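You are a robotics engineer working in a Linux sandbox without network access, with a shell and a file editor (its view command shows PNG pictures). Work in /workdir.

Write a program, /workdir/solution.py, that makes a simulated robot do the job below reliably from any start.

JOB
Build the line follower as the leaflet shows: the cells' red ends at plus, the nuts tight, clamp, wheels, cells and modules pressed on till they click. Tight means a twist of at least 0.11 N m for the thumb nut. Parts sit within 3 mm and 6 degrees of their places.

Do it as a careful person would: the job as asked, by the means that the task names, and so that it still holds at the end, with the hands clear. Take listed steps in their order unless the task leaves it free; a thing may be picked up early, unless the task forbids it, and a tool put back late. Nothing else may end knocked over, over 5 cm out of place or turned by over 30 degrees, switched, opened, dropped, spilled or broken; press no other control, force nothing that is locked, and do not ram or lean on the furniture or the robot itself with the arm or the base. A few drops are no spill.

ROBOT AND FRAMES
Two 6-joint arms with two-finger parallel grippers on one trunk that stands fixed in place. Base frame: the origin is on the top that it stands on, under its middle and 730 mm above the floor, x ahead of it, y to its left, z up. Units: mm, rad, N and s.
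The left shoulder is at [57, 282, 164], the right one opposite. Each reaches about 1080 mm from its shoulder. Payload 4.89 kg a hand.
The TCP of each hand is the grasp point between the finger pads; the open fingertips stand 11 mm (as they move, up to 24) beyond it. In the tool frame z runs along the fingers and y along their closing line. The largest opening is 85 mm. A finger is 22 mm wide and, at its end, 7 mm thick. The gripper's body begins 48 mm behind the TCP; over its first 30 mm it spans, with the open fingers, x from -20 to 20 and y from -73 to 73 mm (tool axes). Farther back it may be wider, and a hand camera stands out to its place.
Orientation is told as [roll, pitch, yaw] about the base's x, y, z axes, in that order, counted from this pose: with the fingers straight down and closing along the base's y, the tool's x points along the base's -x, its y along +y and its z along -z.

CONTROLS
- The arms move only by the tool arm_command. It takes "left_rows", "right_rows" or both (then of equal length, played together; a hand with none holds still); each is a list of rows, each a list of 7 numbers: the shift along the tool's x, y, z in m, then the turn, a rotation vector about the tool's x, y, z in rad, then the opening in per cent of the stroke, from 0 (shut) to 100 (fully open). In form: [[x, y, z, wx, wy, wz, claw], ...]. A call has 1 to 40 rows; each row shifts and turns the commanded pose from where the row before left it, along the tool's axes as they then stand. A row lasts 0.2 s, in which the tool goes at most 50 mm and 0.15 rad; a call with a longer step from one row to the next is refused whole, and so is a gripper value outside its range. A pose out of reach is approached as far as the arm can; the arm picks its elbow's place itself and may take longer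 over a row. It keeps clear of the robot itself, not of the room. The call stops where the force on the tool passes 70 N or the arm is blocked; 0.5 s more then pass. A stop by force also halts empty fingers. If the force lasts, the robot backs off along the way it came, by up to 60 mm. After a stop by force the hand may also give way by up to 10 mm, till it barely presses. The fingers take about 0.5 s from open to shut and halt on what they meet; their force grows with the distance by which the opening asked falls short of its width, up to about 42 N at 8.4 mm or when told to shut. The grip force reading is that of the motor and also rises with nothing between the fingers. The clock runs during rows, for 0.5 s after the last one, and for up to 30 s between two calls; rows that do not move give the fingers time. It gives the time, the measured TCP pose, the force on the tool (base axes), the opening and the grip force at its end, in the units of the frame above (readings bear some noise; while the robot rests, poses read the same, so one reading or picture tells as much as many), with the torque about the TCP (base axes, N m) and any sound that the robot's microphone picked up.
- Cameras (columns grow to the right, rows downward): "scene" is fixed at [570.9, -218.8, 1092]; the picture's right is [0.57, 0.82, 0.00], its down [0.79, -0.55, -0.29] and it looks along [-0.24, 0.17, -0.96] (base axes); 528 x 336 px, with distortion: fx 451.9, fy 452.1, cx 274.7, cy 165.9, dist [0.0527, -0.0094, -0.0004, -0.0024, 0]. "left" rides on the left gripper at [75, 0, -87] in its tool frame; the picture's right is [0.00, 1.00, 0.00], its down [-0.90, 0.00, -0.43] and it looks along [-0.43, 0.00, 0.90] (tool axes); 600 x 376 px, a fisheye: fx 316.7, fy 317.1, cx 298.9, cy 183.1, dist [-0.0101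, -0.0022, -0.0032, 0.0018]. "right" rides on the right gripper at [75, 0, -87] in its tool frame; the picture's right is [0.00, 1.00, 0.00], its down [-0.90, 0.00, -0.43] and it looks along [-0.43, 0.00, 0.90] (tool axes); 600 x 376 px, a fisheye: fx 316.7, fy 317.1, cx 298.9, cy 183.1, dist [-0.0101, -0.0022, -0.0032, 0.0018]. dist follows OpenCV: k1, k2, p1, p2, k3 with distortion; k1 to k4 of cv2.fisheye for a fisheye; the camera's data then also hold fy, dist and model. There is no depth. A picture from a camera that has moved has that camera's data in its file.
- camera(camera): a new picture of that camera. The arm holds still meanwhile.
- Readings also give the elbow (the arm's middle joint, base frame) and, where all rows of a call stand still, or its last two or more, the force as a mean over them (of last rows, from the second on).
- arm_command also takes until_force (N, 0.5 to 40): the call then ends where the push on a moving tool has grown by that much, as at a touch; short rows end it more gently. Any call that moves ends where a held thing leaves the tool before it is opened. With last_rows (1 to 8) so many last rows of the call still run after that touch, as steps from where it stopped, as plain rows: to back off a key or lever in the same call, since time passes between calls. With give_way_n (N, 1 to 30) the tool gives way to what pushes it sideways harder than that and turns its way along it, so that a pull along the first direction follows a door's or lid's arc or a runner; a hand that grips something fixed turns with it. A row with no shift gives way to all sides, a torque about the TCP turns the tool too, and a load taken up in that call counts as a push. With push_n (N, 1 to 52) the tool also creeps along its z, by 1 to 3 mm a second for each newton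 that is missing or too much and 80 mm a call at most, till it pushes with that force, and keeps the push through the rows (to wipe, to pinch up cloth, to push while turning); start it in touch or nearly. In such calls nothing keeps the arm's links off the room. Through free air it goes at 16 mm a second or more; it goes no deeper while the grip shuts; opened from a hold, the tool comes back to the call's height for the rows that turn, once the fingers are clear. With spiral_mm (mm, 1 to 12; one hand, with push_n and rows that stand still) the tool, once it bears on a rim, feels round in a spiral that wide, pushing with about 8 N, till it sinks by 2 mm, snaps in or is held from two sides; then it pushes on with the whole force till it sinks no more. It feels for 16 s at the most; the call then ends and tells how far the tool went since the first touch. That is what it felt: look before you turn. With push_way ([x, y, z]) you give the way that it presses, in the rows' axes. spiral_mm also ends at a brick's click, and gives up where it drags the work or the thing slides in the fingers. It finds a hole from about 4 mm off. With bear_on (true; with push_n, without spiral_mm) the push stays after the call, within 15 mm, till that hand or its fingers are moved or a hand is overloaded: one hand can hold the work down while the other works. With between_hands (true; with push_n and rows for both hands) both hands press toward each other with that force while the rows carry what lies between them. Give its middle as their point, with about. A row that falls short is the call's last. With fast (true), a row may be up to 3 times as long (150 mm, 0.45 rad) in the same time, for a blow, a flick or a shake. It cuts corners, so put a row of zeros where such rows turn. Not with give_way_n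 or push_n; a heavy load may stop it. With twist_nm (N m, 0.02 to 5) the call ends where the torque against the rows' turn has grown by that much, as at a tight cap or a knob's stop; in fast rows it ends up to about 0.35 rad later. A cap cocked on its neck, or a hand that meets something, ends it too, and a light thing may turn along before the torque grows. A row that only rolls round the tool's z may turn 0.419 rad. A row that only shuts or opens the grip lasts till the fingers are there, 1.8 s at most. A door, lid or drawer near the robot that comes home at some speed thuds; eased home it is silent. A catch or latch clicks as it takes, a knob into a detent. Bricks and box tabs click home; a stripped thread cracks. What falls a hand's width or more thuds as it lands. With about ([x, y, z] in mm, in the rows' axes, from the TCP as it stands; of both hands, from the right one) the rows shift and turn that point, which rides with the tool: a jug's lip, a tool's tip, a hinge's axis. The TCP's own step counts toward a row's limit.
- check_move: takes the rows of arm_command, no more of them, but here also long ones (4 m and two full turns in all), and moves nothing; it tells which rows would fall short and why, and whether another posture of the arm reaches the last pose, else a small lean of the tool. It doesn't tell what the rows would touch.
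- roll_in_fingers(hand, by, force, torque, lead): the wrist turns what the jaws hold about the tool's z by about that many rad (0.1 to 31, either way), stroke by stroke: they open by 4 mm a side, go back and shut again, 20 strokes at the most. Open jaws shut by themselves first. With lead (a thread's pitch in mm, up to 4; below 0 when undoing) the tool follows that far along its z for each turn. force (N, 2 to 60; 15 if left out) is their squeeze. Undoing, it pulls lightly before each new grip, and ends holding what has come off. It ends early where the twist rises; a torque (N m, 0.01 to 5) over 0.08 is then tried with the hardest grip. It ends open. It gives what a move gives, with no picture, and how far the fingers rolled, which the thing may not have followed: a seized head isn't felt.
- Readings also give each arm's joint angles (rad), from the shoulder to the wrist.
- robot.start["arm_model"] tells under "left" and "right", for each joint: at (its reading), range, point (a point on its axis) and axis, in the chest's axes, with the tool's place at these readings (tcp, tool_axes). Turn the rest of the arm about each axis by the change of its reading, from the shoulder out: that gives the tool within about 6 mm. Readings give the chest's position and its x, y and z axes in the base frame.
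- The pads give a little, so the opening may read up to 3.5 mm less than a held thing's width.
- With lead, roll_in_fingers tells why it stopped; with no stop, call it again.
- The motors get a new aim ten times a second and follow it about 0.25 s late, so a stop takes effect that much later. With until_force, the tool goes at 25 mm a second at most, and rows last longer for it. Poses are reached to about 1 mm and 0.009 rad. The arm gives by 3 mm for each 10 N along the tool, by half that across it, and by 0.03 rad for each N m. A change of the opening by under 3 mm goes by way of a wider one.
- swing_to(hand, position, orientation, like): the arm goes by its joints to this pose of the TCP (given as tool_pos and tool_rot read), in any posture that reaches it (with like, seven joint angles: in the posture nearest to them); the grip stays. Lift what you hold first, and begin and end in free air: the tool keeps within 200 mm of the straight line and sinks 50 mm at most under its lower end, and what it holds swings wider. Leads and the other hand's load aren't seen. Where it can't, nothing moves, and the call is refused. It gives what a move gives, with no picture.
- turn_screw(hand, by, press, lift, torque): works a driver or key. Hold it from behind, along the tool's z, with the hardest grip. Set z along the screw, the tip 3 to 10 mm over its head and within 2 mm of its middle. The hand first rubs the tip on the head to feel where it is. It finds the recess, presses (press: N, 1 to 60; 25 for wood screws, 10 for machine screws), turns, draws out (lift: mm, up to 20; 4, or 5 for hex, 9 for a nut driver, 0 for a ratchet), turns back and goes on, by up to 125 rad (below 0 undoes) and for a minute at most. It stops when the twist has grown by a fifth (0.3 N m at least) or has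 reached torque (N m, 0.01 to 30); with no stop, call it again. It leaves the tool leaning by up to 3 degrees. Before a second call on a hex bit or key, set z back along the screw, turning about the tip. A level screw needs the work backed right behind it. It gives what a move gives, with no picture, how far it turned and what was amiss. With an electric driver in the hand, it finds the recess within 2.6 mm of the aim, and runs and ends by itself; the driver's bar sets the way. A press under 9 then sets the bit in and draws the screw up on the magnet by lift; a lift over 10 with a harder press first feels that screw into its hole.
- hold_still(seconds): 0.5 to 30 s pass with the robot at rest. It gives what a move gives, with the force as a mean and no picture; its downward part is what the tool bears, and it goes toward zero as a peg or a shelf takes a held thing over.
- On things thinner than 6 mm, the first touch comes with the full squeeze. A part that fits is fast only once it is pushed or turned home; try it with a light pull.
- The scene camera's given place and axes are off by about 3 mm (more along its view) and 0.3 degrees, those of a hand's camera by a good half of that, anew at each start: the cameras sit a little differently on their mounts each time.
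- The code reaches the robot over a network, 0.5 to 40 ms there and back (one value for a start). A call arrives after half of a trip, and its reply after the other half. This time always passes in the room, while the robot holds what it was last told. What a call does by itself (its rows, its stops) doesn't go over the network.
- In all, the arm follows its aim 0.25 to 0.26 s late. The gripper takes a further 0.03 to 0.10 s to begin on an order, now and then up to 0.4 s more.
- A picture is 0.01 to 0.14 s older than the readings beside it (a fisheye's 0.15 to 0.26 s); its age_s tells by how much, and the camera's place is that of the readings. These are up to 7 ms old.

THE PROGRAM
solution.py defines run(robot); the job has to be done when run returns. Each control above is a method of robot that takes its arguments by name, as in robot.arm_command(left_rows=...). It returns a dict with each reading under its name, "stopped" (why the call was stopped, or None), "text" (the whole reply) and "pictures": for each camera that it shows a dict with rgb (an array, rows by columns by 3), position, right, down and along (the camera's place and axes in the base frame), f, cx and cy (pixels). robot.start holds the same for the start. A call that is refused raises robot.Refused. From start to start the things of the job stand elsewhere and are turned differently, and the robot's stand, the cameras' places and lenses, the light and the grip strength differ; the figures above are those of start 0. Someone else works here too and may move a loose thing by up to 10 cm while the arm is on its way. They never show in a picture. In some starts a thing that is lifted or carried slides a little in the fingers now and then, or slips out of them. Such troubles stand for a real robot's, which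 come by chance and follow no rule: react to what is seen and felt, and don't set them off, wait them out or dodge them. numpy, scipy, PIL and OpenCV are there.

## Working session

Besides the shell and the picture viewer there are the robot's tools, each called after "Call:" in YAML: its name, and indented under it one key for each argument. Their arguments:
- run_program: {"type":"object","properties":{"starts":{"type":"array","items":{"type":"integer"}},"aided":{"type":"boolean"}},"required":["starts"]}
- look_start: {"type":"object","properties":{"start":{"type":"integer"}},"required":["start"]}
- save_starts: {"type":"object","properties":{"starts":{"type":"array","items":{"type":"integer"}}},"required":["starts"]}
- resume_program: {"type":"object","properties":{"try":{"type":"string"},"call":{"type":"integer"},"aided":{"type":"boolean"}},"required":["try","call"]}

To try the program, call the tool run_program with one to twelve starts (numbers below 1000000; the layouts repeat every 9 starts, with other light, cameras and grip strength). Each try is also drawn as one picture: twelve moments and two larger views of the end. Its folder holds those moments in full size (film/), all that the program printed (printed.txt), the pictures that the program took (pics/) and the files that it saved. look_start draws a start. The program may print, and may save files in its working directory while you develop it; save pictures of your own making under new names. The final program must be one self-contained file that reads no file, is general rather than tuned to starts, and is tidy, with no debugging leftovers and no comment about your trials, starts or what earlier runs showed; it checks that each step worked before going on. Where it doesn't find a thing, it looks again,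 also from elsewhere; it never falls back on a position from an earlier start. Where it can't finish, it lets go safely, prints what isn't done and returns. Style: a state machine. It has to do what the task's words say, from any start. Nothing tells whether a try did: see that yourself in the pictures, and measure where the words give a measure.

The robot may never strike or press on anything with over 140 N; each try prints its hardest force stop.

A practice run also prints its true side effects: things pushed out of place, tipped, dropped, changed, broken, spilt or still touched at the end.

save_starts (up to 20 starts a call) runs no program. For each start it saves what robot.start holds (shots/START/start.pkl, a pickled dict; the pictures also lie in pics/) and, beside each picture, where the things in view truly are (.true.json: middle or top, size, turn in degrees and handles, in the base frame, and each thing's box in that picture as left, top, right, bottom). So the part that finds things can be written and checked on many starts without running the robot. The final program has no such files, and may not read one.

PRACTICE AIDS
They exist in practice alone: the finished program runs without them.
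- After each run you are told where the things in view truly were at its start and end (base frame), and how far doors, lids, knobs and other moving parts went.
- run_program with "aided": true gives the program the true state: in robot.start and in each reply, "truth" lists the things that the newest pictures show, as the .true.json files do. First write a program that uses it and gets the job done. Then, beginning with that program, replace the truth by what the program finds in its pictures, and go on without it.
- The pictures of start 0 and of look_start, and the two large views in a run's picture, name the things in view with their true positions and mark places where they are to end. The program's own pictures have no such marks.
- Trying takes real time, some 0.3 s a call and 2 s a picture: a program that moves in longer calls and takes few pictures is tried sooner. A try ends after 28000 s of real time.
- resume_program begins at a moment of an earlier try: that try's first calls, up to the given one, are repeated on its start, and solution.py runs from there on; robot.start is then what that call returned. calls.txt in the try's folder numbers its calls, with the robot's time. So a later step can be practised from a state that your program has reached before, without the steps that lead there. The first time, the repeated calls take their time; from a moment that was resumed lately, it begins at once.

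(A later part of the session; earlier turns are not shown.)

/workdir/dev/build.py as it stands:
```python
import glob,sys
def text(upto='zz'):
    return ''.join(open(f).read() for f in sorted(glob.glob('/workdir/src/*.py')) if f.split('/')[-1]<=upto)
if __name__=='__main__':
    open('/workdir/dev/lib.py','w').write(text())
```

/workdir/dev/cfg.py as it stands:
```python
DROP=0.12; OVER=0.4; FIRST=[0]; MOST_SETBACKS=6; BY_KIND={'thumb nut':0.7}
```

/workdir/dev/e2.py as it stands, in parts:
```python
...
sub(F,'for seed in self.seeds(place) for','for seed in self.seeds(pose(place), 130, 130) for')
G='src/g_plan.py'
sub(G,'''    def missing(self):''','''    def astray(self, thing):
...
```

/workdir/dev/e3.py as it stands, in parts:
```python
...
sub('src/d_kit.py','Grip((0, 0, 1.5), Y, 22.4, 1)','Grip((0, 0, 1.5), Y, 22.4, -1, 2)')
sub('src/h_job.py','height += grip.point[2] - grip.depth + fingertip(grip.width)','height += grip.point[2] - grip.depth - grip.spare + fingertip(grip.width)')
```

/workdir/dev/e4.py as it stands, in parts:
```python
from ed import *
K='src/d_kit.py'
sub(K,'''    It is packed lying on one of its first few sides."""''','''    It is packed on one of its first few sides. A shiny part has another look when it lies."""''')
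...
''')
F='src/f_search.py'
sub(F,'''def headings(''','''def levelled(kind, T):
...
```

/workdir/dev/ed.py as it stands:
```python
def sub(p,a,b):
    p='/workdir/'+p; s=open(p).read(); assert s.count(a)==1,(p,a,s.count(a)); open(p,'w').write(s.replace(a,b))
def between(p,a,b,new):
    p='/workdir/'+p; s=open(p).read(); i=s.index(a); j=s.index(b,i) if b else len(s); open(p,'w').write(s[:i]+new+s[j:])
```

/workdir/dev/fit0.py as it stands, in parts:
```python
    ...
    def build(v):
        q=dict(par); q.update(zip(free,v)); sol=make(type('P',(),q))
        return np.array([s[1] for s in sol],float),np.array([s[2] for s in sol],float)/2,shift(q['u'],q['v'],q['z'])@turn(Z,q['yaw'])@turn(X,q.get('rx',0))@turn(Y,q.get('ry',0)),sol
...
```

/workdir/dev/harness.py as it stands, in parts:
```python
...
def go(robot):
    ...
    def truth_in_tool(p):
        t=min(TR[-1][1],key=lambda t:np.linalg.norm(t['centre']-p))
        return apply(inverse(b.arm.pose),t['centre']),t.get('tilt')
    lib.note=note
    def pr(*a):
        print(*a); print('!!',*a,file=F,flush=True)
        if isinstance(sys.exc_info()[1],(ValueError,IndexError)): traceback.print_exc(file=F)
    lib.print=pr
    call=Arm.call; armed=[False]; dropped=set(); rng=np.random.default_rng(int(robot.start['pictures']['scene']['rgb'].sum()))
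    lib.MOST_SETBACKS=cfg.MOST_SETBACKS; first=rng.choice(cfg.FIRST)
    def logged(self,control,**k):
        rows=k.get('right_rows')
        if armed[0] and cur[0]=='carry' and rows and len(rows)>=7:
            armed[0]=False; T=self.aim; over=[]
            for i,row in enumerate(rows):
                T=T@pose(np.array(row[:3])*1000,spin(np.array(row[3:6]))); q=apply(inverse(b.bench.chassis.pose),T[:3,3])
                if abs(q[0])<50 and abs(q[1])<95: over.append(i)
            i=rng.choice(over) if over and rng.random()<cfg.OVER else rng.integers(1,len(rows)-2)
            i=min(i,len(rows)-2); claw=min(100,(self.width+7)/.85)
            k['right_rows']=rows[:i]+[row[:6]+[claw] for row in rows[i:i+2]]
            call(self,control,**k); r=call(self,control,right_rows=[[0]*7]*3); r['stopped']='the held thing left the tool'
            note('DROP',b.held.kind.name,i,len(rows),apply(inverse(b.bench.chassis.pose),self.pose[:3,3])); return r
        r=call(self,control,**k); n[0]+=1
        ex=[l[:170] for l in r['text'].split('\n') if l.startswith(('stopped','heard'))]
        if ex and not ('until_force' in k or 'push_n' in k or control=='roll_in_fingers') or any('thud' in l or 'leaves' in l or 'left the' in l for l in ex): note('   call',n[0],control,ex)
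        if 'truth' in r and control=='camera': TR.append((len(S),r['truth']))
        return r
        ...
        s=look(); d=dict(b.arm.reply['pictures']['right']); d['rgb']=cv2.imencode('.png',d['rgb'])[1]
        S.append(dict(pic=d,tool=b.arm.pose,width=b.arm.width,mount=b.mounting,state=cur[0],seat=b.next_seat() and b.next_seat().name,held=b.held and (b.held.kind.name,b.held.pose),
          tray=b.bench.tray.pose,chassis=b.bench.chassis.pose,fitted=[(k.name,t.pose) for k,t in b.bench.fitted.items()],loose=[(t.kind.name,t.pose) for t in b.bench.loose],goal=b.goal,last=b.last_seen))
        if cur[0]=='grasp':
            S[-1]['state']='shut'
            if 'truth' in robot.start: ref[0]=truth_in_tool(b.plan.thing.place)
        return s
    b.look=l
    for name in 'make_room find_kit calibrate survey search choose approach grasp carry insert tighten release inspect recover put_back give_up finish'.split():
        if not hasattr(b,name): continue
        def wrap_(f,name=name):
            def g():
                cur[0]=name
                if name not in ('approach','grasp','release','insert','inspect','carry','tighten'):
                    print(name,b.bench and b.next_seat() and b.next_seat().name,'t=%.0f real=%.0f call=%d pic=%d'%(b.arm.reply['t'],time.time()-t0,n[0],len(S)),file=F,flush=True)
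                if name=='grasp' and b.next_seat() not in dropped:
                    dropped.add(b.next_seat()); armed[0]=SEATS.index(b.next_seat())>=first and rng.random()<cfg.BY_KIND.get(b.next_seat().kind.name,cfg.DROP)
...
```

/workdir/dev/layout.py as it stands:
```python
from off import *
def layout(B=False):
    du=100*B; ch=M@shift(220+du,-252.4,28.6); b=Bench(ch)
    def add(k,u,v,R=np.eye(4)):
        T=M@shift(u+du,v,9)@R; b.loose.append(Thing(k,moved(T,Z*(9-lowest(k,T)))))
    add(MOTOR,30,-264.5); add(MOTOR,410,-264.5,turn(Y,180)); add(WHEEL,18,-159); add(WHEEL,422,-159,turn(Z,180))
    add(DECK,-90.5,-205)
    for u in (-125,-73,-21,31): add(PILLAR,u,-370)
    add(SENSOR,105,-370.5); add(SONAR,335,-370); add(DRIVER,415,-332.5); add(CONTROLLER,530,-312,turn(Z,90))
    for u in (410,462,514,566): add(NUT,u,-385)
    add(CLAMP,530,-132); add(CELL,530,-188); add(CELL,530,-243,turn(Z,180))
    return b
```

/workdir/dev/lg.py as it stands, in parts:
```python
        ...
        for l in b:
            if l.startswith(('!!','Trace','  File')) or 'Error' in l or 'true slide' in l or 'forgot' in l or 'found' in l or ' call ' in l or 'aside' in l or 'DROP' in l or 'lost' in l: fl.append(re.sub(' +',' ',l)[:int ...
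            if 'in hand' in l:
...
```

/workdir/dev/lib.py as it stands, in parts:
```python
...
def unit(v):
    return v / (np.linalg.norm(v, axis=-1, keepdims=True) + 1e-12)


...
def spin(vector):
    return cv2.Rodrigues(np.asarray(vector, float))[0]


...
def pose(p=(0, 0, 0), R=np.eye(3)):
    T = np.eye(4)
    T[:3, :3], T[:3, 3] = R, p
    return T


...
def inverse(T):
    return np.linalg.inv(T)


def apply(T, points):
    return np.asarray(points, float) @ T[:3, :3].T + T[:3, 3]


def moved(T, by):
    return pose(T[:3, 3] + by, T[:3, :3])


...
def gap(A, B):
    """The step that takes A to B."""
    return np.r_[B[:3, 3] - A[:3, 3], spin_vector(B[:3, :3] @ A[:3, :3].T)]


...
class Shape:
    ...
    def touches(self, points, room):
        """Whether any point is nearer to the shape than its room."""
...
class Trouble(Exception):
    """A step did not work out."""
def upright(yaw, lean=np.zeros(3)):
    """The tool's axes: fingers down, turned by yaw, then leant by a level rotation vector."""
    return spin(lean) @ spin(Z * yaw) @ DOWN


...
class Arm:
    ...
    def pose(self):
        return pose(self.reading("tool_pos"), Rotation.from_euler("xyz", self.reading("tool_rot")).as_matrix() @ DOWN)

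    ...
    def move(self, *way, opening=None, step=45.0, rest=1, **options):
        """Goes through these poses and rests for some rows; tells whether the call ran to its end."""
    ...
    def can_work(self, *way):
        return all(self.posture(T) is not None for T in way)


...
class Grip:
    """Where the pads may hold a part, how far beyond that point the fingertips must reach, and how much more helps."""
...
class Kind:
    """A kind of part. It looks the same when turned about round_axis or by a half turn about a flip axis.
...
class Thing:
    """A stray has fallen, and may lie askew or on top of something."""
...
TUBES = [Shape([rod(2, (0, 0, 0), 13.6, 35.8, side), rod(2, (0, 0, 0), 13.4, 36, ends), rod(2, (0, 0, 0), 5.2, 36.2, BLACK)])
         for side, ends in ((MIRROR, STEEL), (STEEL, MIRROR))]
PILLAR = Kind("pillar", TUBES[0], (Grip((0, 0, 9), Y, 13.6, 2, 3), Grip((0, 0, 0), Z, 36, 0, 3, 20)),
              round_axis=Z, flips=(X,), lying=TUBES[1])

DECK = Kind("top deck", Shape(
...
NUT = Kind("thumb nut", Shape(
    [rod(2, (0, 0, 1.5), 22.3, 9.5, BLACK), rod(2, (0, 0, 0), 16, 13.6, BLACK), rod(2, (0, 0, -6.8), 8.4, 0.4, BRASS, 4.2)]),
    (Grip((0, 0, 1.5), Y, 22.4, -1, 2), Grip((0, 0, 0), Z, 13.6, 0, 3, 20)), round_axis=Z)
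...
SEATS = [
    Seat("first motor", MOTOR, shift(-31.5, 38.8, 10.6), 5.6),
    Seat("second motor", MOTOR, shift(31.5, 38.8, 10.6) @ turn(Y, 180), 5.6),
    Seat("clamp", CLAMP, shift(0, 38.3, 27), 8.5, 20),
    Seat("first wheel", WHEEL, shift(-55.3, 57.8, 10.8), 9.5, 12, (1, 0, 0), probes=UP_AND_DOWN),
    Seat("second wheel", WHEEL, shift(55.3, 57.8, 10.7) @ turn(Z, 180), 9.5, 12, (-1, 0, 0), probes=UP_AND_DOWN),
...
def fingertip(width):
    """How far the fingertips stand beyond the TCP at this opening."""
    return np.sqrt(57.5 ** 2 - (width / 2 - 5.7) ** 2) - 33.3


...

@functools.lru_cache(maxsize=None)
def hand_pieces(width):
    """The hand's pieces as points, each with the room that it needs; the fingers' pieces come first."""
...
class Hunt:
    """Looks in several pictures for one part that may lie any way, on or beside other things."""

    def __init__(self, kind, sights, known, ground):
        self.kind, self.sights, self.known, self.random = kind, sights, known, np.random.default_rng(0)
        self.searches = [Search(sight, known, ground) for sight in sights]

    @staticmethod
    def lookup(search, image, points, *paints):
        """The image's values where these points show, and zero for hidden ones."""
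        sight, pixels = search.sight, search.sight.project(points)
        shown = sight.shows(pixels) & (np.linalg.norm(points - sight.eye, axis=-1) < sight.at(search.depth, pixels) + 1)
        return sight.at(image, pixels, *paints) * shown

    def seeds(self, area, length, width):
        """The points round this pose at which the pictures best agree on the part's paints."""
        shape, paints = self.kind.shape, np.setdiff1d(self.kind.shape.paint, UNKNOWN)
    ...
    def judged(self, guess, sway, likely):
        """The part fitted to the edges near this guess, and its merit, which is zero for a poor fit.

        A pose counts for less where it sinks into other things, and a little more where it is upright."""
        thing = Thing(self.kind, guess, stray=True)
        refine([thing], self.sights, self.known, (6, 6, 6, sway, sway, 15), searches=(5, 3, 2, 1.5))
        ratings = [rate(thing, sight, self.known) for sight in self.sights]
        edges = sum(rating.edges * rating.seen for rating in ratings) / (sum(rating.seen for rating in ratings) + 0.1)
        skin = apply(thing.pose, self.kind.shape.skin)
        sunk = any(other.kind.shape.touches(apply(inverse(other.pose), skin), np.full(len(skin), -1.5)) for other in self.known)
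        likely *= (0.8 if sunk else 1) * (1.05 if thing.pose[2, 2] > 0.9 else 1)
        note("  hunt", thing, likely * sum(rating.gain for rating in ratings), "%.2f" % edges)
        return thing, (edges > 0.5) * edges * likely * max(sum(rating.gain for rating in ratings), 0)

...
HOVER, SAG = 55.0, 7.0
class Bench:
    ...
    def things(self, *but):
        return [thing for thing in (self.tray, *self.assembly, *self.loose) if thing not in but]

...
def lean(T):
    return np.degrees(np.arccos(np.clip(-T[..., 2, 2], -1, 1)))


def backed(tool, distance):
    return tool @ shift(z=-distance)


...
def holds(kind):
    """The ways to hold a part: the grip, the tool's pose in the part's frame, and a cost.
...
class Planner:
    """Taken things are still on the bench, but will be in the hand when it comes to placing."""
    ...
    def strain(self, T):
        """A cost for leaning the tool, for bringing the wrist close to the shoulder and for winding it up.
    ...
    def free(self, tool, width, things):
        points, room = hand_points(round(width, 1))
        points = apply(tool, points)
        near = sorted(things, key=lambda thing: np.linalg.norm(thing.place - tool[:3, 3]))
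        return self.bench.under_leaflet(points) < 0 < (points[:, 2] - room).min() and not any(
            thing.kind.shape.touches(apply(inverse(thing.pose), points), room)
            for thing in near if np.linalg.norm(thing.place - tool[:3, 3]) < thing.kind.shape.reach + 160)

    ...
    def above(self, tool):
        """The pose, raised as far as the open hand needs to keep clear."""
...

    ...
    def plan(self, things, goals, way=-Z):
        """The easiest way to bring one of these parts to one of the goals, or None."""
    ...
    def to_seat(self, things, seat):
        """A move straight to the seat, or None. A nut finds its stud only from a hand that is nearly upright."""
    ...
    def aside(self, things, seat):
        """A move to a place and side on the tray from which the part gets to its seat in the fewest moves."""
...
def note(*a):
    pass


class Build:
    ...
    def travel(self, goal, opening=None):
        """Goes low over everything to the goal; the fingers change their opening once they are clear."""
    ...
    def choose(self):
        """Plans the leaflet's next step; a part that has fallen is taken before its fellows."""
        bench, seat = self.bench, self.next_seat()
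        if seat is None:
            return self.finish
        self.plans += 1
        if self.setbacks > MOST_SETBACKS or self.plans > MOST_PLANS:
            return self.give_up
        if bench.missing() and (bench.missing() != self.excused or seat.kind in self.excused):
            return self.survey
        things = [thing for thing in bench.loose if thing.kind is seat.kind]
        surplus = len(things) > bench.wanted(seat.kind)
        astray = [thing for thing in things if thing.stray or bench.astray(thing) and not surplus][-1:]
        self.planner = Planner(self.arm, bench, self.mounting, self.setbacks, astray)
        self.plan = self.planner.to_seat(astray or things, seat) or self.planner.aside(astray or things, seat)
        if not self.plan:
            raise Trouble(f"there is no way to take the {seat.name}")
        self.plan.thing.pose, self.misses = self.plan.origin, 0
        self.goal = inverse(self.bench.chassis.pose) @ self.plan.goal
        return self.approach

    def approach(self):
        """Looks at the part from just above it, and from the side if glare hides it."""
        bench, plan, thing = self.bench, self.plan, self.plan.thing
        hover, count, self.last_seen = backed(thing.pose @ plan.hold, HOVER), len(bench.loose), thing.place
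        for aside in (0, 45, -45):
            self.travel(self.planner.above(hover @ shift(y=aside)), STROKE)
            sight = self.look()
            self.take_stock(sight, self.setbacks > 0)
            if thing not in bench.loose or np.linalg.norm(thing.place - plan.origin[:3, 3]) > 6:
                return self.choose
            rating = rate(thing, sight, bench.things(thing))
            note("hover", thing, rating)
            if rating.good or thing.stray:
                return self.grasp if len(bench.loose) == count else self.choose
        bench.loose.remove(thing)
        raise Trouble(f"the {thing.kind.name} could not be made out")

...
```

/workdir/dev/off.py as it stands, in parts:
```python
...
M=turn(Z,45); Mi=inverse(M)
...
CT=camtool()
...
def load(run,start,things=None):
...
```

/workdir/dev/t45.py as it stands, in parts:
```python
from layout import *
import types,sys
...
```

```bash
cd /workdir/dev; export OMP_NUM_THREADS=1; cp -r ../src /tmp/src_before_rake; python - <<'E'
from ed import *
sub('src/f_search.py','''@functools.lru_cache(maxsize=None)
def likenesses(''','''def sunk(kind, T, others):
    """Whether a part at this pose would reach into any of the others."""
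    skin = apply(T, kind.shape.skin)
    return any(other.kind.shape.touches(apply(inverse(other.pose), skin), np.full(len(skin), -1.5)) for other in others)


@functools.lru_cache(maxsize=None)
def likenesses(''')
sub('src/f_search.py','''        skin = apply(thing.pose, self.kind.shape.skin)
        sunk = any(other.kind.shape.touches(apply(inverse(other.pose), skin), np.full(len(skin), -1.5)) for other in self.known)
        likely *= (0.8 if sunk else 1) * (1.05 if thing.pose[2, 2] > 0.9 else 1)
''','''        likely *= (0.8 if sunk(self.kind, thing.pose, self.known) else 1) * (1.05 if thing.pose[2, 2] > 0.9 else 1)
''')
sub('src/g_plan.py','''    @staticmethod
    def cheapest(''','''    def raking(self, thing):
        """The shut hand's pose on top of a part, and the stroke that draws it away from the chassis; or None."""
        others, skin = self.bench.things(thing), apply(thing.pose, thing.kind.shape.skin)
        top = skin[skin[:, 2] > skin[:, 2].max() - 1].mean(0) + fingertip(0) * Z

        def hindrance(stroke):
            blocked = sum(sunk(thing.kind, moved(thing.pose, share * stroke), others) / share for share in np.linspace(0.1, 1, 10))
            return blocked - abs(apply(inverse(self.bench.chassis.pose), top + stroke)[0]) / 20 + self.random.uniform(0, 0.5)

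        for stroke in sorted((spin(Z * k * np.pi / 8) @ X * 40 for k in range(16)), key=hindrance)[:5]:
            for ahead in (0, 0.1, 0.2):
                tools = np.array([pose(top + ahead * stroke, upright(k * np.pi / 6)) for k in range(12)])
                for tool in tools[np.argsort(self.strain(tools))]:
                    way = [backed(tool, HOVER)] + [moved(tool, share * stroke) for share in np.linspace(0, 1, 5)]
                    if all(self.free(T, 0, others) for T in way) and self.arm.can_work(*way):
                        return tool, stroke
        return None

    @staticmethod
    def cheapest(''')
sub('src/h_job.py','''        if not self.plan:
            raise Trouble(f"there is no way to take the {seat.name}")
''','''        if not self.plan and astray:
            return self.rake
        if not self.plan:
            raise Trouble(f"there is no way to take the {seat.name}")
''')
sub('src/h_job.py','''    def approach(self):''','''    def rake(self):
        """Draws a fallen part that the fingers cannot get round into the open, with their tips."""
        arm, (thing,) = self.arm, self.planner.taken
        raking, self.last_seen = self.planner.raking(thing), thing.place
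        if not raking:
            raise Trouble(f"there is no way to reach the {thing.kind.name}")
        tool, stroke = raking
        self.travel(self.planner.above(backed(tool, HOVER)))
        arm.move(opening=0)
        arm.move(backed(tool, 7), step=20, rest=2)
        if not arm.move(backed(tool, -5), step=1, until_force=2):
            note("  rake touch", gap(tool, arm.pose), arm.force)
            pressed = backed(arm.aim, -1)
            arm.move(pressed, moved(pressed, stroke), step=4, until_force=12)
        note("  raked", thing, gap(tool, arm.pose), stroke, arm.force, arm.reply["stopped"])
        arm.move(backed(arm.aim, HOVER), step=20)
        self.bench.loose.remove(thing)
        return self.search

    def approach(self):''')
import build; open('/workdir/dev/lib.py','w').write(build.text())
E
cat > t57.py <<'E'
# rake plans for the stuck cases
from layout import *
import types,sys,time
st=pickle.load(open('/workdir/shots/0/start.pkl','rb'))
arm=Arm(types.SimpleNamespace(start=st),'right')
def bench(n,B=0):
    b=layout(B); b.nests=[Thing(t.kind,t.pose) for t in b.loose]
    for seat in SEATS[:n]:
        b.loose.remove([x for x in b.loose if x.kind is seat.kind][0]); b.fitted[seat]=Thing(seat.kind,b.chassis.pose@seat.pose)
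    return b
def P(u,v,z,*e): return M@pose((u,v,z),Rotation.from_euler('xyz',e,degrees=True).as_matrix())
cases=[(11,0,PILLAR,P(246.2,-315,45.6,-6,-48,-122)),(11,0,PILLAR,P(246.1,-314.9,45.7,-48,5,-36)),(13,1,NUT,P(357,-236.8,57.5,0,0,0)),(13,0,NUT,P(287.9,-233,20.2,90,0,174)),
 (13,0,NUT,P(220-59,-253+23,16,180,0,0)),(13,0,NUT,P(220-65,-253+22,16,180,0,0)),(13,0,NUT,P(220+50,-253-62,16,180,0,0)),(13,0,NUT,P(200,-301,45,0,0,0))]
for n,B,k,T in cases:
    b=bench(n,B); th=Thing(k,T,True); b.loose.append(th)
    for sb in (1,2,3):
        t=time.time(); r=Planner(arm,b,CT,sb,[th]).raking(th)
        print(k.name,np.round(apply(inverse(b.chassis.pose),th.place)),r and (np.round(apply(inverse(b.chassis.pose),r[0][:3,3]-24*Z)),np.round(b.chassis.pose[:3,:3].T@r[1])),'%.1fs'%(time.time()-t))
E
python t57.py
```

```text
pillar [ 26. -63.  17.] (array([ 25., -53.,  34.]), array([-37.,  15.,   0.])) 0.5s
pillar [ 26. -63.  17.] (array([ 25., -53.,  34.]), array([-37.,  15.,   0.])) 0.7s
pillar [ 26. -63.  17.] (array([ 25., -53.,  34.]), array([-37.,  15.,   0.])) 0.7s
pillar [ 26. -62.  17.] (array([ 25., -53.,  34.]), array([-37.,  15.,   0.])) 0.4s
pillar [ 26. -62.  17.] (array([ 25., -53.,  34.]), array([-37.,  15.,   0.])) 1.1s
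pillar [ 26. -62.  17.] (array([ 25., -53.,  34.]), array([-37.,  15.,   0.])) 0.8s
thumb nut [37. 16. 29.] (array([37., 16., 35.]), array([40., -0.,  0.])) 0.2s
thumb nut [37. 16. 29.] (array([37., 16., 35.]), array([ 37., -15.,   0.])) 0.2s
thumb nut [37. 16. 29.] (array([37., 16., 35.]), array([ 37., -15.,   0.])) 0.2s
thumb nut [68. 19. -8.] (array([72., 21.,  2.]), array([40., -0.,  0.])) 0.2s
thumb nut [68. 19. -8.] (array([75., 24.,  2.]), array([37., 15.,  0.])) 0.3s
thumb nut [68. 19. -8.] (array([72., 19.,  2.]), array([ 37., -15.,   0.])) 0.2s
thumb nut [-59.  22. -13.] None 1.0s
thumb nut [-59.  22. -13.] None 1.0s
thumb nut [-59.  22. -13.] None 1.2s
thumb nut [-65.  21. -13.] (array([-72.,  18.,  -6.]), array([-37., -15.,   0.])) 0.8s
thumb nut [-65.  21. -13.] (array([-72.,  18.,  -6.]), array([-37., -15.,   0.])) 0.4s
thumb nut [-65.  21. -13.] (array([-72.,  18.,  -6.]), array([-37., -15.,   0.])) 0.8s
thumb nut [ 50. -63. -13.] None 1.1s
thumb nut [ 50. -63. -13.] None 1.1s
thumb nut [ 50. -63. -13.] None 1.2s
thumb nut [-20. -49.  16.] None 1.0s
thumb nut [-20. -49.  16.] None 0.9s
thumb nut [-20. -49.  16.] None 0.9s
```

```bash
cd /workdir/dev; export OMP_NUM_THREADS=1; cat > t58.py <<'E'
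exec(open('t57.py').read().split('for n,B,k,T in cases')[0])
import lib
for extra in ([],[Grip((0,0,14),Y,13.6,0,0,25)],[Grip((0,0,15),Y,13.6,-1,0,25)]):
  PILLAR.grips=PILLAR.grips[:2]+tuple(extra); holds.cache_clear()
  for n,B,k,T in cases[:2]:
    b=bench(n,B); th=Thing(k,T,True); b.loose.append(th); t=time.time()
    Pl=Planner(arm,b,CT,1,[th]); p=Pl.to_seat([th],SEATS[n]) or Pl.aside([th],SEATS[n])
    print(extra and extra[0].point,p and ('seat' if p.seat else 'aside',p.grip.point,p.opening,lean(p.origin@p.hold),lean(p.goal@p.hold)),'%.0fs'%(time.time()-t),flush=True)
E
python t58.py
```

```text
[] None 22s
[] None 20s
(0, 0, 14) ('seat', (0, 0, 14), 31.6, np.float64(39.652399617195755), np.float64(10.000000000000012)) 3s
(0, 0, 14) ('seat', (0, 0, 14), 31.6, np.float64(39.696839049150014), np.float64(10.000000000000012)) 4s
(0, 0, 15) ('seat', (0, 0, 15), 31.6, np.float64(31.679292902701302), np.float64(19.999999999999993)) 3s
(0, 0, 15) ('seat', (0, 0, 15), 31.6, np.float64(31.90708471789782), np.float64(20.00000000000001)) 3s
```

```bash
cd /workdir/dev; export OMP_NUM_THREADS=1; python - <<'E'
from ed import *
sub('src/d_kit.py','''PILLAR = Kind("pillar", TUBES[0], (Grip((0, 0, 9), Y, 13.6, 2, 3), Grip((0, 0, 0), Z, 36, 0, 3, 20)),
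              round_axis=Z, flips=(X,), lying=TUBES[1])''','''PILLAR = Kind("pillar", TUBES[0],
              (Grip((0, 0, 9), Y, 13.6, 2, 3), Grip((0, 0, 0), Z, 36, 0, 3, 20), Grip((0, 0, 14), Y, 13.6, 0, 0, 35)),
              round_axis=Z, flips=(X,), lying=TUBES[1])''')
between('src/g_plan.py','    def raking(','    @staticmethod\n    def cheapest(','''    def raking(self, thing):
        """The shut hand's pose on top of a part, and the stroke that draws it away from the chassis; or None."""
        others, skin = self.bench.things(thing), apply(thing.pose, thing.kind.shape.skin)
        top = skin[skin[:, 2] > skin[:, 2].max() - 1].mean(0)

        def hindrance(stroke):
            blocked = sum(sunk(thing.kind, moved(thing.pose, share * stroke), others) / share for share in np.linspace(0.1, 1, 10))
            return blocked - abs(apply(inverse(self.bench.chassis.pose), top + stroke)[0]) / 20 + self.random.uniform(0, 0.5)

        for stroke in sorted((spin(Z * k * np.pi / 8) @ X * 40 for k in range(16)), key=hindrance)[:5]:
            for slant, ahead in itertools.product((0, 0.35), (0, 0.1, 0.2, 0.3)):
                turns = [upright(k * np.pi / 6, slant * np.cross(Z, unit(stroke))) for k in range(12)]
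                tools = np.array([backed(pose(top + ahead * stroke, R), fingertip(0)) for R in turns])
                for tool in tools[np.argsort(self.strain(tools))]:
                    way = [backed(tool, HOVER)] + [moved(tool, share * stroke) for share in np.linspace(0, 1, 5)]
                    if all(self.free(T, 0, others) for T in way) and self.arm.can_work(*way):
                        return tool, stroke
        return None

''')
import build; open('/workdir/dev/lib.py','w').write(build.text())
E
python t57.py | awk 'NR>6'; python t45.py > /tmp/t45_b.txt; diff /tmp/t45_a.txt /tmp/t45_b.txt && echo same
```

```text
thumb nut [37. 16. 29.] (array([37., 16., 35.]), array([40., -0.,  0.])) 0.2s
thumb nut [37. 16. 29.] (array([37., 16., 35.]), array([ 37., -15.,   0.])) 0.2s
thumb nut [37. 16. 29.] (array([37., 16., 35.]), array([ 37., -15.,   0.])) 0.2s
thumb nut [68. 19. -8.] (array([72., 21.,  2.]), array([40., -0.,  0.])) 0.3s
thumb nut [68. 19. -8.] (array([75., 24.,  2.]), array([37., 15.,  0.])) 0.4s
thumb nut [68. 19. -8.] (array([72., 19.,  2.]), array([ 37., -15.,   0.])) 0.3s
thumb nut [-59.  22. -13.] (array([-79.,  22.,  -7.]), array([-40.,   0.,   0.])) 1.1s
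thumb nut [-59.  22. -13.] (array([-70.,  18.,  -6.]), array([-37., -15.,   0.])) 0.4s
thumb nut [-59.  22. -13.] (array([-79.,  22.,  -7.]), array([-40.,   0.,   0.])) 0.6s
thumb nut [-65.  21. -13.] (array([-84.,  29.,  -7.]), array([-37.,  15.,   0.])) 0.6s
thumb nut [-65.  21. -13.] (array([-72.,  18.,  -6.]), array([-37., -15.,   0.])) 0.3s
thumb nut [-65.  21. -13.] (array([-77.,  21.,  -6.]), array([-40.,   0.,   0.])) 0.4s
thumb nut [ 50. -63. -13.] (array([ 66., -63.,  -7.]), array([40., -0.,  0.])) 0.6s
thumb nut [ 50. -63. -13.] (array([ 65., -56.,  -7.]), array([37., 15.,  0.])) 0.7s
thumb nut [ 50. -63. -13.] (array([ 65., -69.,  -7.]), array([ 37., -15.,   0.])) 0.6s
thumb nut [-20. -49.  16.] None 2.6s
thumb nut [-20. -49.  16.] None 2.5s
thumb nut [-20. -49.  16.] None 2.3s
same
```

```bash
cd /workdir/dev; python - <<'E'
from ed import *
sub('dev/harness.py',"search choose approach grasp","search choose rake approach grasp")
sub('dev/harness.py',"""                r=f()
""","""                r=f()
                if name=='choose' and r==b.approach and fresh[0] and b.plan.thing.stray and not b.plan.fallen_in:
                    fresh[0]=False
                    if rng.random()<cfg.RAKE and np.all(np.abs(apply(inverse(b.bench.chassis.pose),b.plan.thing.place)[:2])<[95,120]): return b.rake
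""")
sub('dev/harness.py',"            note('DROP',","            fresh[0]=True; note('DROP',")
sub('dev/harness.py',"armed=[False];","armed=[False]; fresh=[False];")
sub('dev/lg.py',"or 'lost' in l","or 'lost' in l or 'rake' in l")
E
echo "DROP=0.1; OVER=0.9; RAKE=1; FIRST=[0]; MOST_SETBACKS=8; BY_KIND={'thumb nut':0.6,'pillar':0.35}" > cfg.py; python final.py stub
```

```text
(no output)
```

Call:
run_program:
  starts: [63,64,68,66,74,67]
  aided: true

```text
start 63: the program ran to its end; ended at 1796 s after 901 calls; force stops 0; side effects: none; picture: runs/035_start63/film.png
truly, at the start (base frame, mm): drive motor middle [203.0, -171.0, 20.0], turned 135.0 degrees; drive motor middle [482.0, 108.0, 20.0], turned 135.0 degrees; top deck middle [81.0, -209.0, 17.0], turned 45.0 degrees; deck pillar middle [173.0, -350.0, 27.0], turned 45.0 degrees; deck pillar middle [210.0, -313.0, 27.0], turned 45.0 degrees; deck pillar middle [247.0, -276.0, 27.0], turned 45.0 degrees; deck pillar middle [284.0, -240.0, 27.0], turned 45.0 degrees; motor clamp middle [468.0, 281.0, 14.0], turned 45.0 degrees; drive wheel middle [125.0, -100.0, 37.0], turned 135.0 degrees; drive wheel middle [411.0, 186.0, 37.0], turned 135.0 degrees; robot cell middle [508.0, 242.0, 18.0], turned 45.0 degrees; robot cell middle [547.0, 203.0, 18.0], turned -135.0 degrees; line sensor middle [336.0, -187.0, 15.0], turned 45.0 degrees; thumb nut middle [562.0, 18.0, 16.0], turned 45.0 degrees; thumb nut middle [599.0, 54.0, 16.0], turned 45.0 degrees; thumb nut middle [636.0, 91.0, 16.0], turned 45.0 degrees
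truly, at the end (base frame, mm): drive motor middle [278.0, -24.0, 39.0], turned 135.0 degrees; drive motor middle [334.0, 32.0, 39.0], turned 135.0 degrees; top deck middle [328.0, -17.0, 71.0], turned 45.0 degrees; deck pillar middle [404.0, -45.0, 46.0], turned -89.0 degrees; deck pillar middle [356.0, -93.0, 46.0], turned 49.0 degrees; motor clamp middle [307.0, 4.0, 56.0], turned 45.0 degrees; drive wheel middle [253.0, -22.0, 39.0], turned 135.0 degrees; drive wheel middle [332.0, 58.0, 39.0], turned 135.0 degrees; robot cell middle [344.0, -33.0, 39.0], turned 45.0 degrees; robot cell middle [366.0, -55.0, 39.0], turned 45.0 degrees; line sensor middle [398.0, -87.0, 34.0], turned 45.0 degrees; thumb nut middle [357.0, -94.0, 75.0], turned -80.0 degrees; thumb nut middle [300.0, 59.0, 75.0], turned 38.0 degrees; thumb nut middle [252.0, 11.0, 75.0], turned 101.0 degrees; thumb nut middle [405.0, -45.0, 75.0], turned 18.0 degrees; robot controller middle [328.0, -17.0, 79.0], turned 45.0 degrees
carry: the arm did not get there
carry: the pillar slipped out
carry: the pillar slipped out
carry: the thumb nut slipped out
carry: the thumb nut slipped out
carry: the controller slipped out
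The line follower is built.

start 64: the program ran to its end; ended at 2804 s after 1118 calls; force stops 0; side effects: none; picture: runs/035_start64/film.png
truly, at the start (base frame, mm): drive motor middle [203.0, -171.0, 20.0], turned 135.0 degrees; drive motor middle [482.0, 108.0, 20.0], turned 135.0 degrees; top deck middle [81.0, -209.0, 17.0], turned 45.0 degrees; deck pillar middle [173.0, -350.0, 27.0], turned 45.0 degrees; deck pillar middle [210.0, -313.0, 27.0], turned 45.0 degrees; deck pillar middle [247.0, -276.0, 27.0], turned 45.0 degrees; deck pillar middle [284.0, -240.0, 27.0], turned 45.0 degrees; motor clamp middle [468.0, 281.0, 14.0], turned 45.0 degrees; drive wheel middle [125.0, -100.0, 37.0], turned 135.0 degrees; drive wheel middle [411.0, 186.0, 37.0], turned 135.0 degrees; robot cell middle [508.0, 242.0, 18.0], turned 45.0 degrees; robot cell middle [547.0, 203.0, 18.0], turned -135.0 degrees; line sensor middle [336.0, -187.0, 15.0], turned 45.0 degrees; thumb nut middle [562.0, 18.0, 16.0], turned 45.0 degrees; thumb nut middle [599.0, 54.0, 16.0], turned 45.0 degrees; thumb nut middle [636.0, 91.0, 16.0], turned 45.0 degrees
truly, at the end (base frame, mm): drive motor middle [279.0, -24.0, 39.0], turned 135.0 degrees; drive motor middle [335.0, 31.0, 39.0], turned 135.0 degrees; top deck middle [328.0, -18.0, 71.0], turned 45.0 degrees; deck pillar middle [404.0, -46.0, 46.0], turned 67.0 degrees; deck pillar middle [300.0, 58.0, 46.0], turned -153.0 degrees; motor clamp middle [307.0, 3.0, 56.0], turned 45.0 degrees; drive wheel middle [253.0, -23.0, 39.0], turned 135.0 degrees; drive wheel middle [333.0, 57.0, 39.0], turned 135.0 degrees; robot cell middle [344.0, -34.0, 39.0], turned 45.0 degrees; robot cell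 middle [366.0, -55.0, 39.0], turned 45.0 degrees; line sensor middle [398.0, -87.0, 34.0], turned 46.0 degrees; thumb nut middle [252.0, 10.0, 75.0], turned -98.0 degrees; thumb nut middle [599.0, 55.0, 16.0], turned 45.0 degrees; thumb nut middle [304.0, 91.0, 16.0], turned 79.0 degrees; thumb nut middle [405.0, -46.0, 75.0], turned 3.0 degrees; robot controller middle [595.0, 154.0, 20.0], turned 135.0 degrees
carry: the cell slipped out
carry: the pillar slipped out
carry: the thumb nut slipped out
carry: the thumb nut slipped out
carry: the thumb nut slipped out
Not done: thumb nut 3, thumb nut 4, sonar, motor driver, controller

start 68: the program ran to its end; ended at 2097 s after 982 calls; force stops 0; side effects: lf nut3 on the floor; picture: runs/035_start68/film.png
truly, at the start (base frame, mm): drive motor middle [274.0, -100.0, 20.0], turned 135.0 degrees; drive motor middle [553.0, 179.0, 20.0], turned 135.0 degrees; top deck middle [152.0, -138.0, 17.0], turned 45.0 degrees; deck pillar middle [244.0, -279.0, 27.0], turned 45.0 degrees; deck pillar middle [281.0, -243.0, 27.0], turned 45.0 degrees; deck pillar middle [317.0, -206.0, 27.0], turned 45.0 degrees; deck pillar middle [354.0, -169.0, 27.0], turned 45.0 degrees; motor clamp middle [539.0, 352.0, 14.0], turned 45.0 degrees; drive wheel middle [196.0, -30.0, 37.0], turned 135.0 degrees; drive wheel middle [482.0, 257.0, 37.0], turned 135.0 degrees; robot cell middle [578.0, 313.0, 18.0], turned 45.0 degrees; robot cell middle [617.0, 274.0, 18.0], turned -135.0 degrees; line sensor middle [407.0, -117.0, 15.0], turned 45.0 degrees; thumb nut middle [633.0, 88.0, 16.0], turned 45.0 degrees; thumb nut middle [670.0, 125.0, 16.0], turned 45.0 degrees; thumb nut middle [706.0, 162.0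, 16.0], turned 45.0 degrees
truly, at the end (base frame, mm): drive motor middle [350.0, 47.0, 39.0], turned 135.0 degrees; drive motor middle [406.0, 103.0, 39.0], turned 135.0 degrees; top deck middle [399.0, 53.0, 71.0], turned 45.0 degrees; deck pillar middle [371.0, 129.0, 46.0], turned 44.0 degrees; motor clamp middle [378.0, 75.0, 56.0], turned 45.0 degrees; drive wheel middle [324.0, 49.0, 39.0], turned 135.0 degrees; drive wheel middle [404.0, 128.0, 39.0], turned 135.0 degrees; robot cell middle [415.0, 38.0, 39.0], turned 45.0 degrees; robot cell middle [437.0, 16.0, 39.0], turned 45.0 degrees; line sensor middle [469.0, -16.0, 34.0], turned 45.0 degrees; thumb nut middle [323.0, 81.0, 75.0], turned 43.0 degrees; thumb nut middle [371.0, 130.0, 75.0], turned 31.0 degrees; thumb nut middle [476.0, 25.0, 75.0], turned 80.0 degrees; thumb nut middle [683.0, -261.0, -719.0], turned 29.0 degrees; robot controller middle [666.0, 225.0, 20.0], turned 135.0 degrees; power module middle [599.0, 129.0, 19.0], turned 45.0 degrees
carry: the pillar slipped out
carry: the thumb nut slipped out
carry: the thumb nut slipped out
carry: the thumb nut slipped out
carry: the thumb nut slipped out
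rake: there is no way to reach the thumb nut
rake: there is no way to reach the thumb nut
survey: not every thumb nut was found
survey: not every thumb nut was found
survey: not every thumb nut was found
survey: not every thumb nut was found
survey: not every thumb nut was found
survey: not every thumb nut was found
Not done: thumb nut 4, sonar, motor driver, controller

start 66: the program ran to its end; ended at 1856 s after 877 calls; force stops 0; side effects: none; picture: runs/035_start66/film.png
truly, at the start (base frame, mm): drive motor middle [203.0, -171.0, 20.0], turned 135.0 degrees; drive motor middle [482.0, 108.0, 20.0], turned 135.0 degrees; top deck middle [81.0, -209.0, 17.0], turned 45.0 degrees; deck pillar middle [173.0, -350.0, 27.0], turned 45.0 degrees; deck pillar middle [210.0, -313.0, 27.0], turned 45.0 degrees; deck pillar middle [247.0, -276.0, 27.0], turned 45.0 degrees; deck pillar middle [284.0, -240.0, 27.0], turned 45.0 degrees; motor clamp middle [468.0, 281.0, 14.0], turned 45.0 degrees; drive wheel middle [125.0, -100.0, 37.0], turned 135.0 degrees; drive wheel middle [411.0, 186.0, 37.0], turned 135.0 degrees; robot cell middle [508.0, 242.0, 18.0], turned 45.0 degrees; robot cell middle [547.0, 203.0, 18.0], turned -135.0 degrees; line sensor middle [336.0, -187.0, 15.0], turned 45.0 degrees; thumb nut middle [562.0, 18.0, 16.0], turned 45.0 degrees; thumb nut middle [599.0, 54.0, 16.0], turned 45.0 degrees; thumb nut middle [636.0, 91.0, 16.0], turned 45.0 degrees
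truly, at the end (base frame, mm): drive motor middle [279.0, -24.0, 39.0], turned 135.0 degrees; drive motor middle [335.0, 33.0, 39.0], turned 135.0 degrees; top deck middle [329.0, -17.0, 71.0], turned 45.0 degrees; deck pillar middle [405.0, -45.0, 46.0], turned 51.0 degrees; deck pillar middle [357.0, -94.0, 46.0], turned 22.0 degrees; deck pillar middle [300.0, 59.0, 46.0], turned -138.0 degrees; deck pillar middle [253.0, 11.0, 46.0], turned -135.0 degrees; motor clamp middle [308.0, 4.0, 56.0], turned 45.0 degrees; drive wheel middle [254.0, -22.0, 39.0], turned 135.0 degrees; drive wheel middle [333.0, 58.0, 39.0], turned 135.0 degrees; robot cell middle [344.0, -33.0, 40.0], turned 45.0 degrees; robot cell middle [366.0, -55.0, 39.0], turned 45.0 degrees; line sensor middle [398.0, -86.0, 34.0], turned 45.0 degrees; thumb nut middle [252.0, 11.0, 75.0], turned 50.0 degrees; thumb nut middle [599.0, 54.0, 16.0], turned 45.0 degrees; thumb nut middle [405.0, -45.0, 75.0], turned 19.0 degrees
carry: the line sensor slipped out
carry: the pillar slipped out
carry: the pillar slipped out
carry: the thumb nut slipped out
rake: there is no way to reach the thumb nut
survey: not every thumb nut was found
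rake: there is no way to reach the thumb nut
/workdir/dev/harness.py:19: UserWarning: Gimbal lock detected. Setting third angle to zero since it is not possible to uniquely determine all angles.
  print(' ',*map(fmt,a),file=F,flush=True)
survey: not every thumb nut was found
rake: there is no way to reach the thumb nut
survey: not every thumb nut was found
survey: not every thumb nut was found
rake: there is no way to reach the thumb nut
Not done: thumb nut 3, thumb nut 4, sonar, motor driver, controller

start 74: the program ran to its end; ended at 1448 s after 651 calls; force stops 0; side effects: none; picture: runs/035_start74/film.png
truly, at the start (base frame, mm): drive motor middle [274.0, -100.0, 20.0], turned 135.0 degrees; drive motor middle [553.0, 179.0, 20.0], turned 135.0 degrees; top deck middle [152.0, -138.0, 17.0], turned 45.0 degrees; deck pillar middle [244.0, -279.0, 27.0], turned 45.0 degrees; deck pillar middle [281.0, -243.0, 27.0], turned 45.0 degrees; deck pillar middle [317.0, -206.0, 27.0], turned 45.0 degrees; deck pillar middle [354.0, -169.0, 27.0], turned 45.0 degrees; motor clamp middle [539.0, 352.0, 14.0], turned 45.0 degrees; drive wheel middle [196.0, -30.0, 37.0], turned 135.0 degrees; drive wheel middle [482.0, 257.0, 37.0], turned 135.0 degrees; robot cell middle [578.0, 313.0, 18.0], turned 45.0 degrees; robot cell middle [617.0, 274.0, 18.0], turned -135.0 degrees; line sensor middle [407.0, -117.0, 15.0], turned 45.0 degrees; thumb nut middle [633.0, 88.0, 16.0], turned 45.0 degrees; thumb nut middle [670.0, 125.0, 16.0], turned 45.0 degrees; thumb nut middle [706.0, 162.0, 16.0], turned 45.0 degrees
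truly, at the end (base frame, mm): drive motor middle [350.0, 46.0, 39.0], turned 136.0 degrees; drive motor middle [405.0, 102.0, 39.0], turned 135.0 degrees; top deck middle [152.0, -138.0, 17.0], turned 45.0 degrees; deck pillar middle [458.0, 8.0, 34.0], turned 125.0 degrees; deck pillar middle [428.0, -24.0, 46.0], turned 44.0 degrees; deck pillar middle [322.0, 81.0, 46.0], turned 91.0 degrees; deck pillar middle [370.0, 128.0, 46.0], turned 51.0 degrees; motor clamp middle [378.0, 74.0, 56.0], turned 46.0 degrees; drive wheel middle [324.0, 47.0, 39.0], turned 136.0 degrees; drive wheel middle [403.0, 127.0, 39.0], turned 136.0 degrees; robot cell middle [415.0, 37.0, 39.0], turned 46.0 degrees; robot cell middle [437.0, 16.0, 40.0], turned 46.0 degrees; line sensor middle [469.0, -16.0, 34.0], turned 45.0 degrees; thumb nut middle [633.0, 88.0, 16.0], turned 45.0 degrees; thumb nut middle [670.0, 125.0, 16.0], turned 45.0 degrees; thumb nut middle [706.0, 162.0, 16.0], turned 45.0 degrees
carry: the motor slipped out
carry: the pillar slipped out
survey: not every pillar was found
inspect: the pillar 1 is not in its place
grasp: the pillar slipped out
carry: the pillar slipped out
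rake: there is no way to reach the pillar
rake: there is no way to reach the pillar
rake: there is no way to reach the pillar
rake: there is no way to reach the pillar
rake: there is no way to reach the pillar
rake: there is no way to reach the pillar
rake: there is no way to reach the pillar
rake: there is no way to reach the pillar
Not done: pillar 4, top deck, thumb nut 1, thumb nut 2, thumb nut 3, thumb nut 4, sonar, motor driver, controller

start 67: the program ran to its end; ended at 1775 s after 875 calls; force stops 0; side effects: none; picture: runs/035_start67/film.png
truly, at the start (base frame, mm): drive motor middle [203.0, -171.0, 20.0], turned 135.0 degrees; drive motor middle [482.0, 108.0, 20.0], turned 135.0 degrees; top deck middle [81.0, -209.0, 17.0], turned 45.0 degrees; deck pillar middle [173.0, -350.0, 27.0], turned 45.0 degrees; deck pillar middle [210.0, -313.0, 27.0], turned 45.0 degrees; deck pillar middle [247.0, -276.0, 27.0], turned 45.0 degrees; deck pillar middle [284.0, -240.0, 27.0], turned 45.0 degrees; motor clamp middle [468.0, 281.0, 14.0], turned 45.0 degrees; drive wheel middle [125.0, -100.0, 37.0], turned 135.0 degrees; drive wheel middle [411.0, 186.0, 37.0], turned 135.0 degrees; robot cell middle [508.0, 242.0, 18.0], turned 45.0 degrees; robot cell middle [547.0, 203.0, 18.0], turned -135.0 degrees; line sensor middle [336.0, -187.0, 15.0], turned 45.0 degrees; thumb nut middle [562.0, 18.0, 16.0], turned 45.0 degrees; thumb nut middle [599.0, 54.0, 16.0], turned 45.0 degrees; thumb nut middle [636.0, 91.0, 16.0], turned 45.0 degrees
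truly, at the end (base frame, mm): drive motor middle [279.0, -25.0, 39.0], turned 136.0 degrees; drive motor middle [334.0, 32.0, 39.0], turned 135.0 degrees; top deck middle [328.0, -18.0, 71.0], turned 45.0 degrees; deck pillar middle [405.0, -45.0, 46.0], turned 69.0 degrees; deck pillar middle [357.0, -94.0, 46.0], turned 22.0 degrees; motor clamp middle [307.0, 3.0, 56.0], turned 45.0 degrees; drive wheel middle [253.0, -23.0, 39.0], turned 136.0 degrees; drive wheel middle [332.0, 58.0, 39.0], turned 136.0 degrees; robot cell middle [344.0, -33.0, 39.0], turned 45.0 degrees; robot cell middle [366.0, -55.0, 39.0], turned 46.0 degrees; line sensor middle [398.0, -87.0, 34.0], turned 45.0 degrees; thumb nut middle [252.0, 10.0, 75.0], turned -4.0 degrees; thumb nut middle [357.0, -94.0, 75.0], turned 5.0 degrees; thumb nut middle [299.0, 58.0, 75.0], turned 25.0 degrees; thumb nut middle [405.0, -46.0, 75.0], turned 44.0 degrees; robot controller middle [328.0, -18.0, 79.0], turned 45.0 degrees
carry: the wheel slipped out
carry: the pillar slipped out
carry: the thumb nut slipped out
carry: the thumb nut slipped out
The line follower is built.
```

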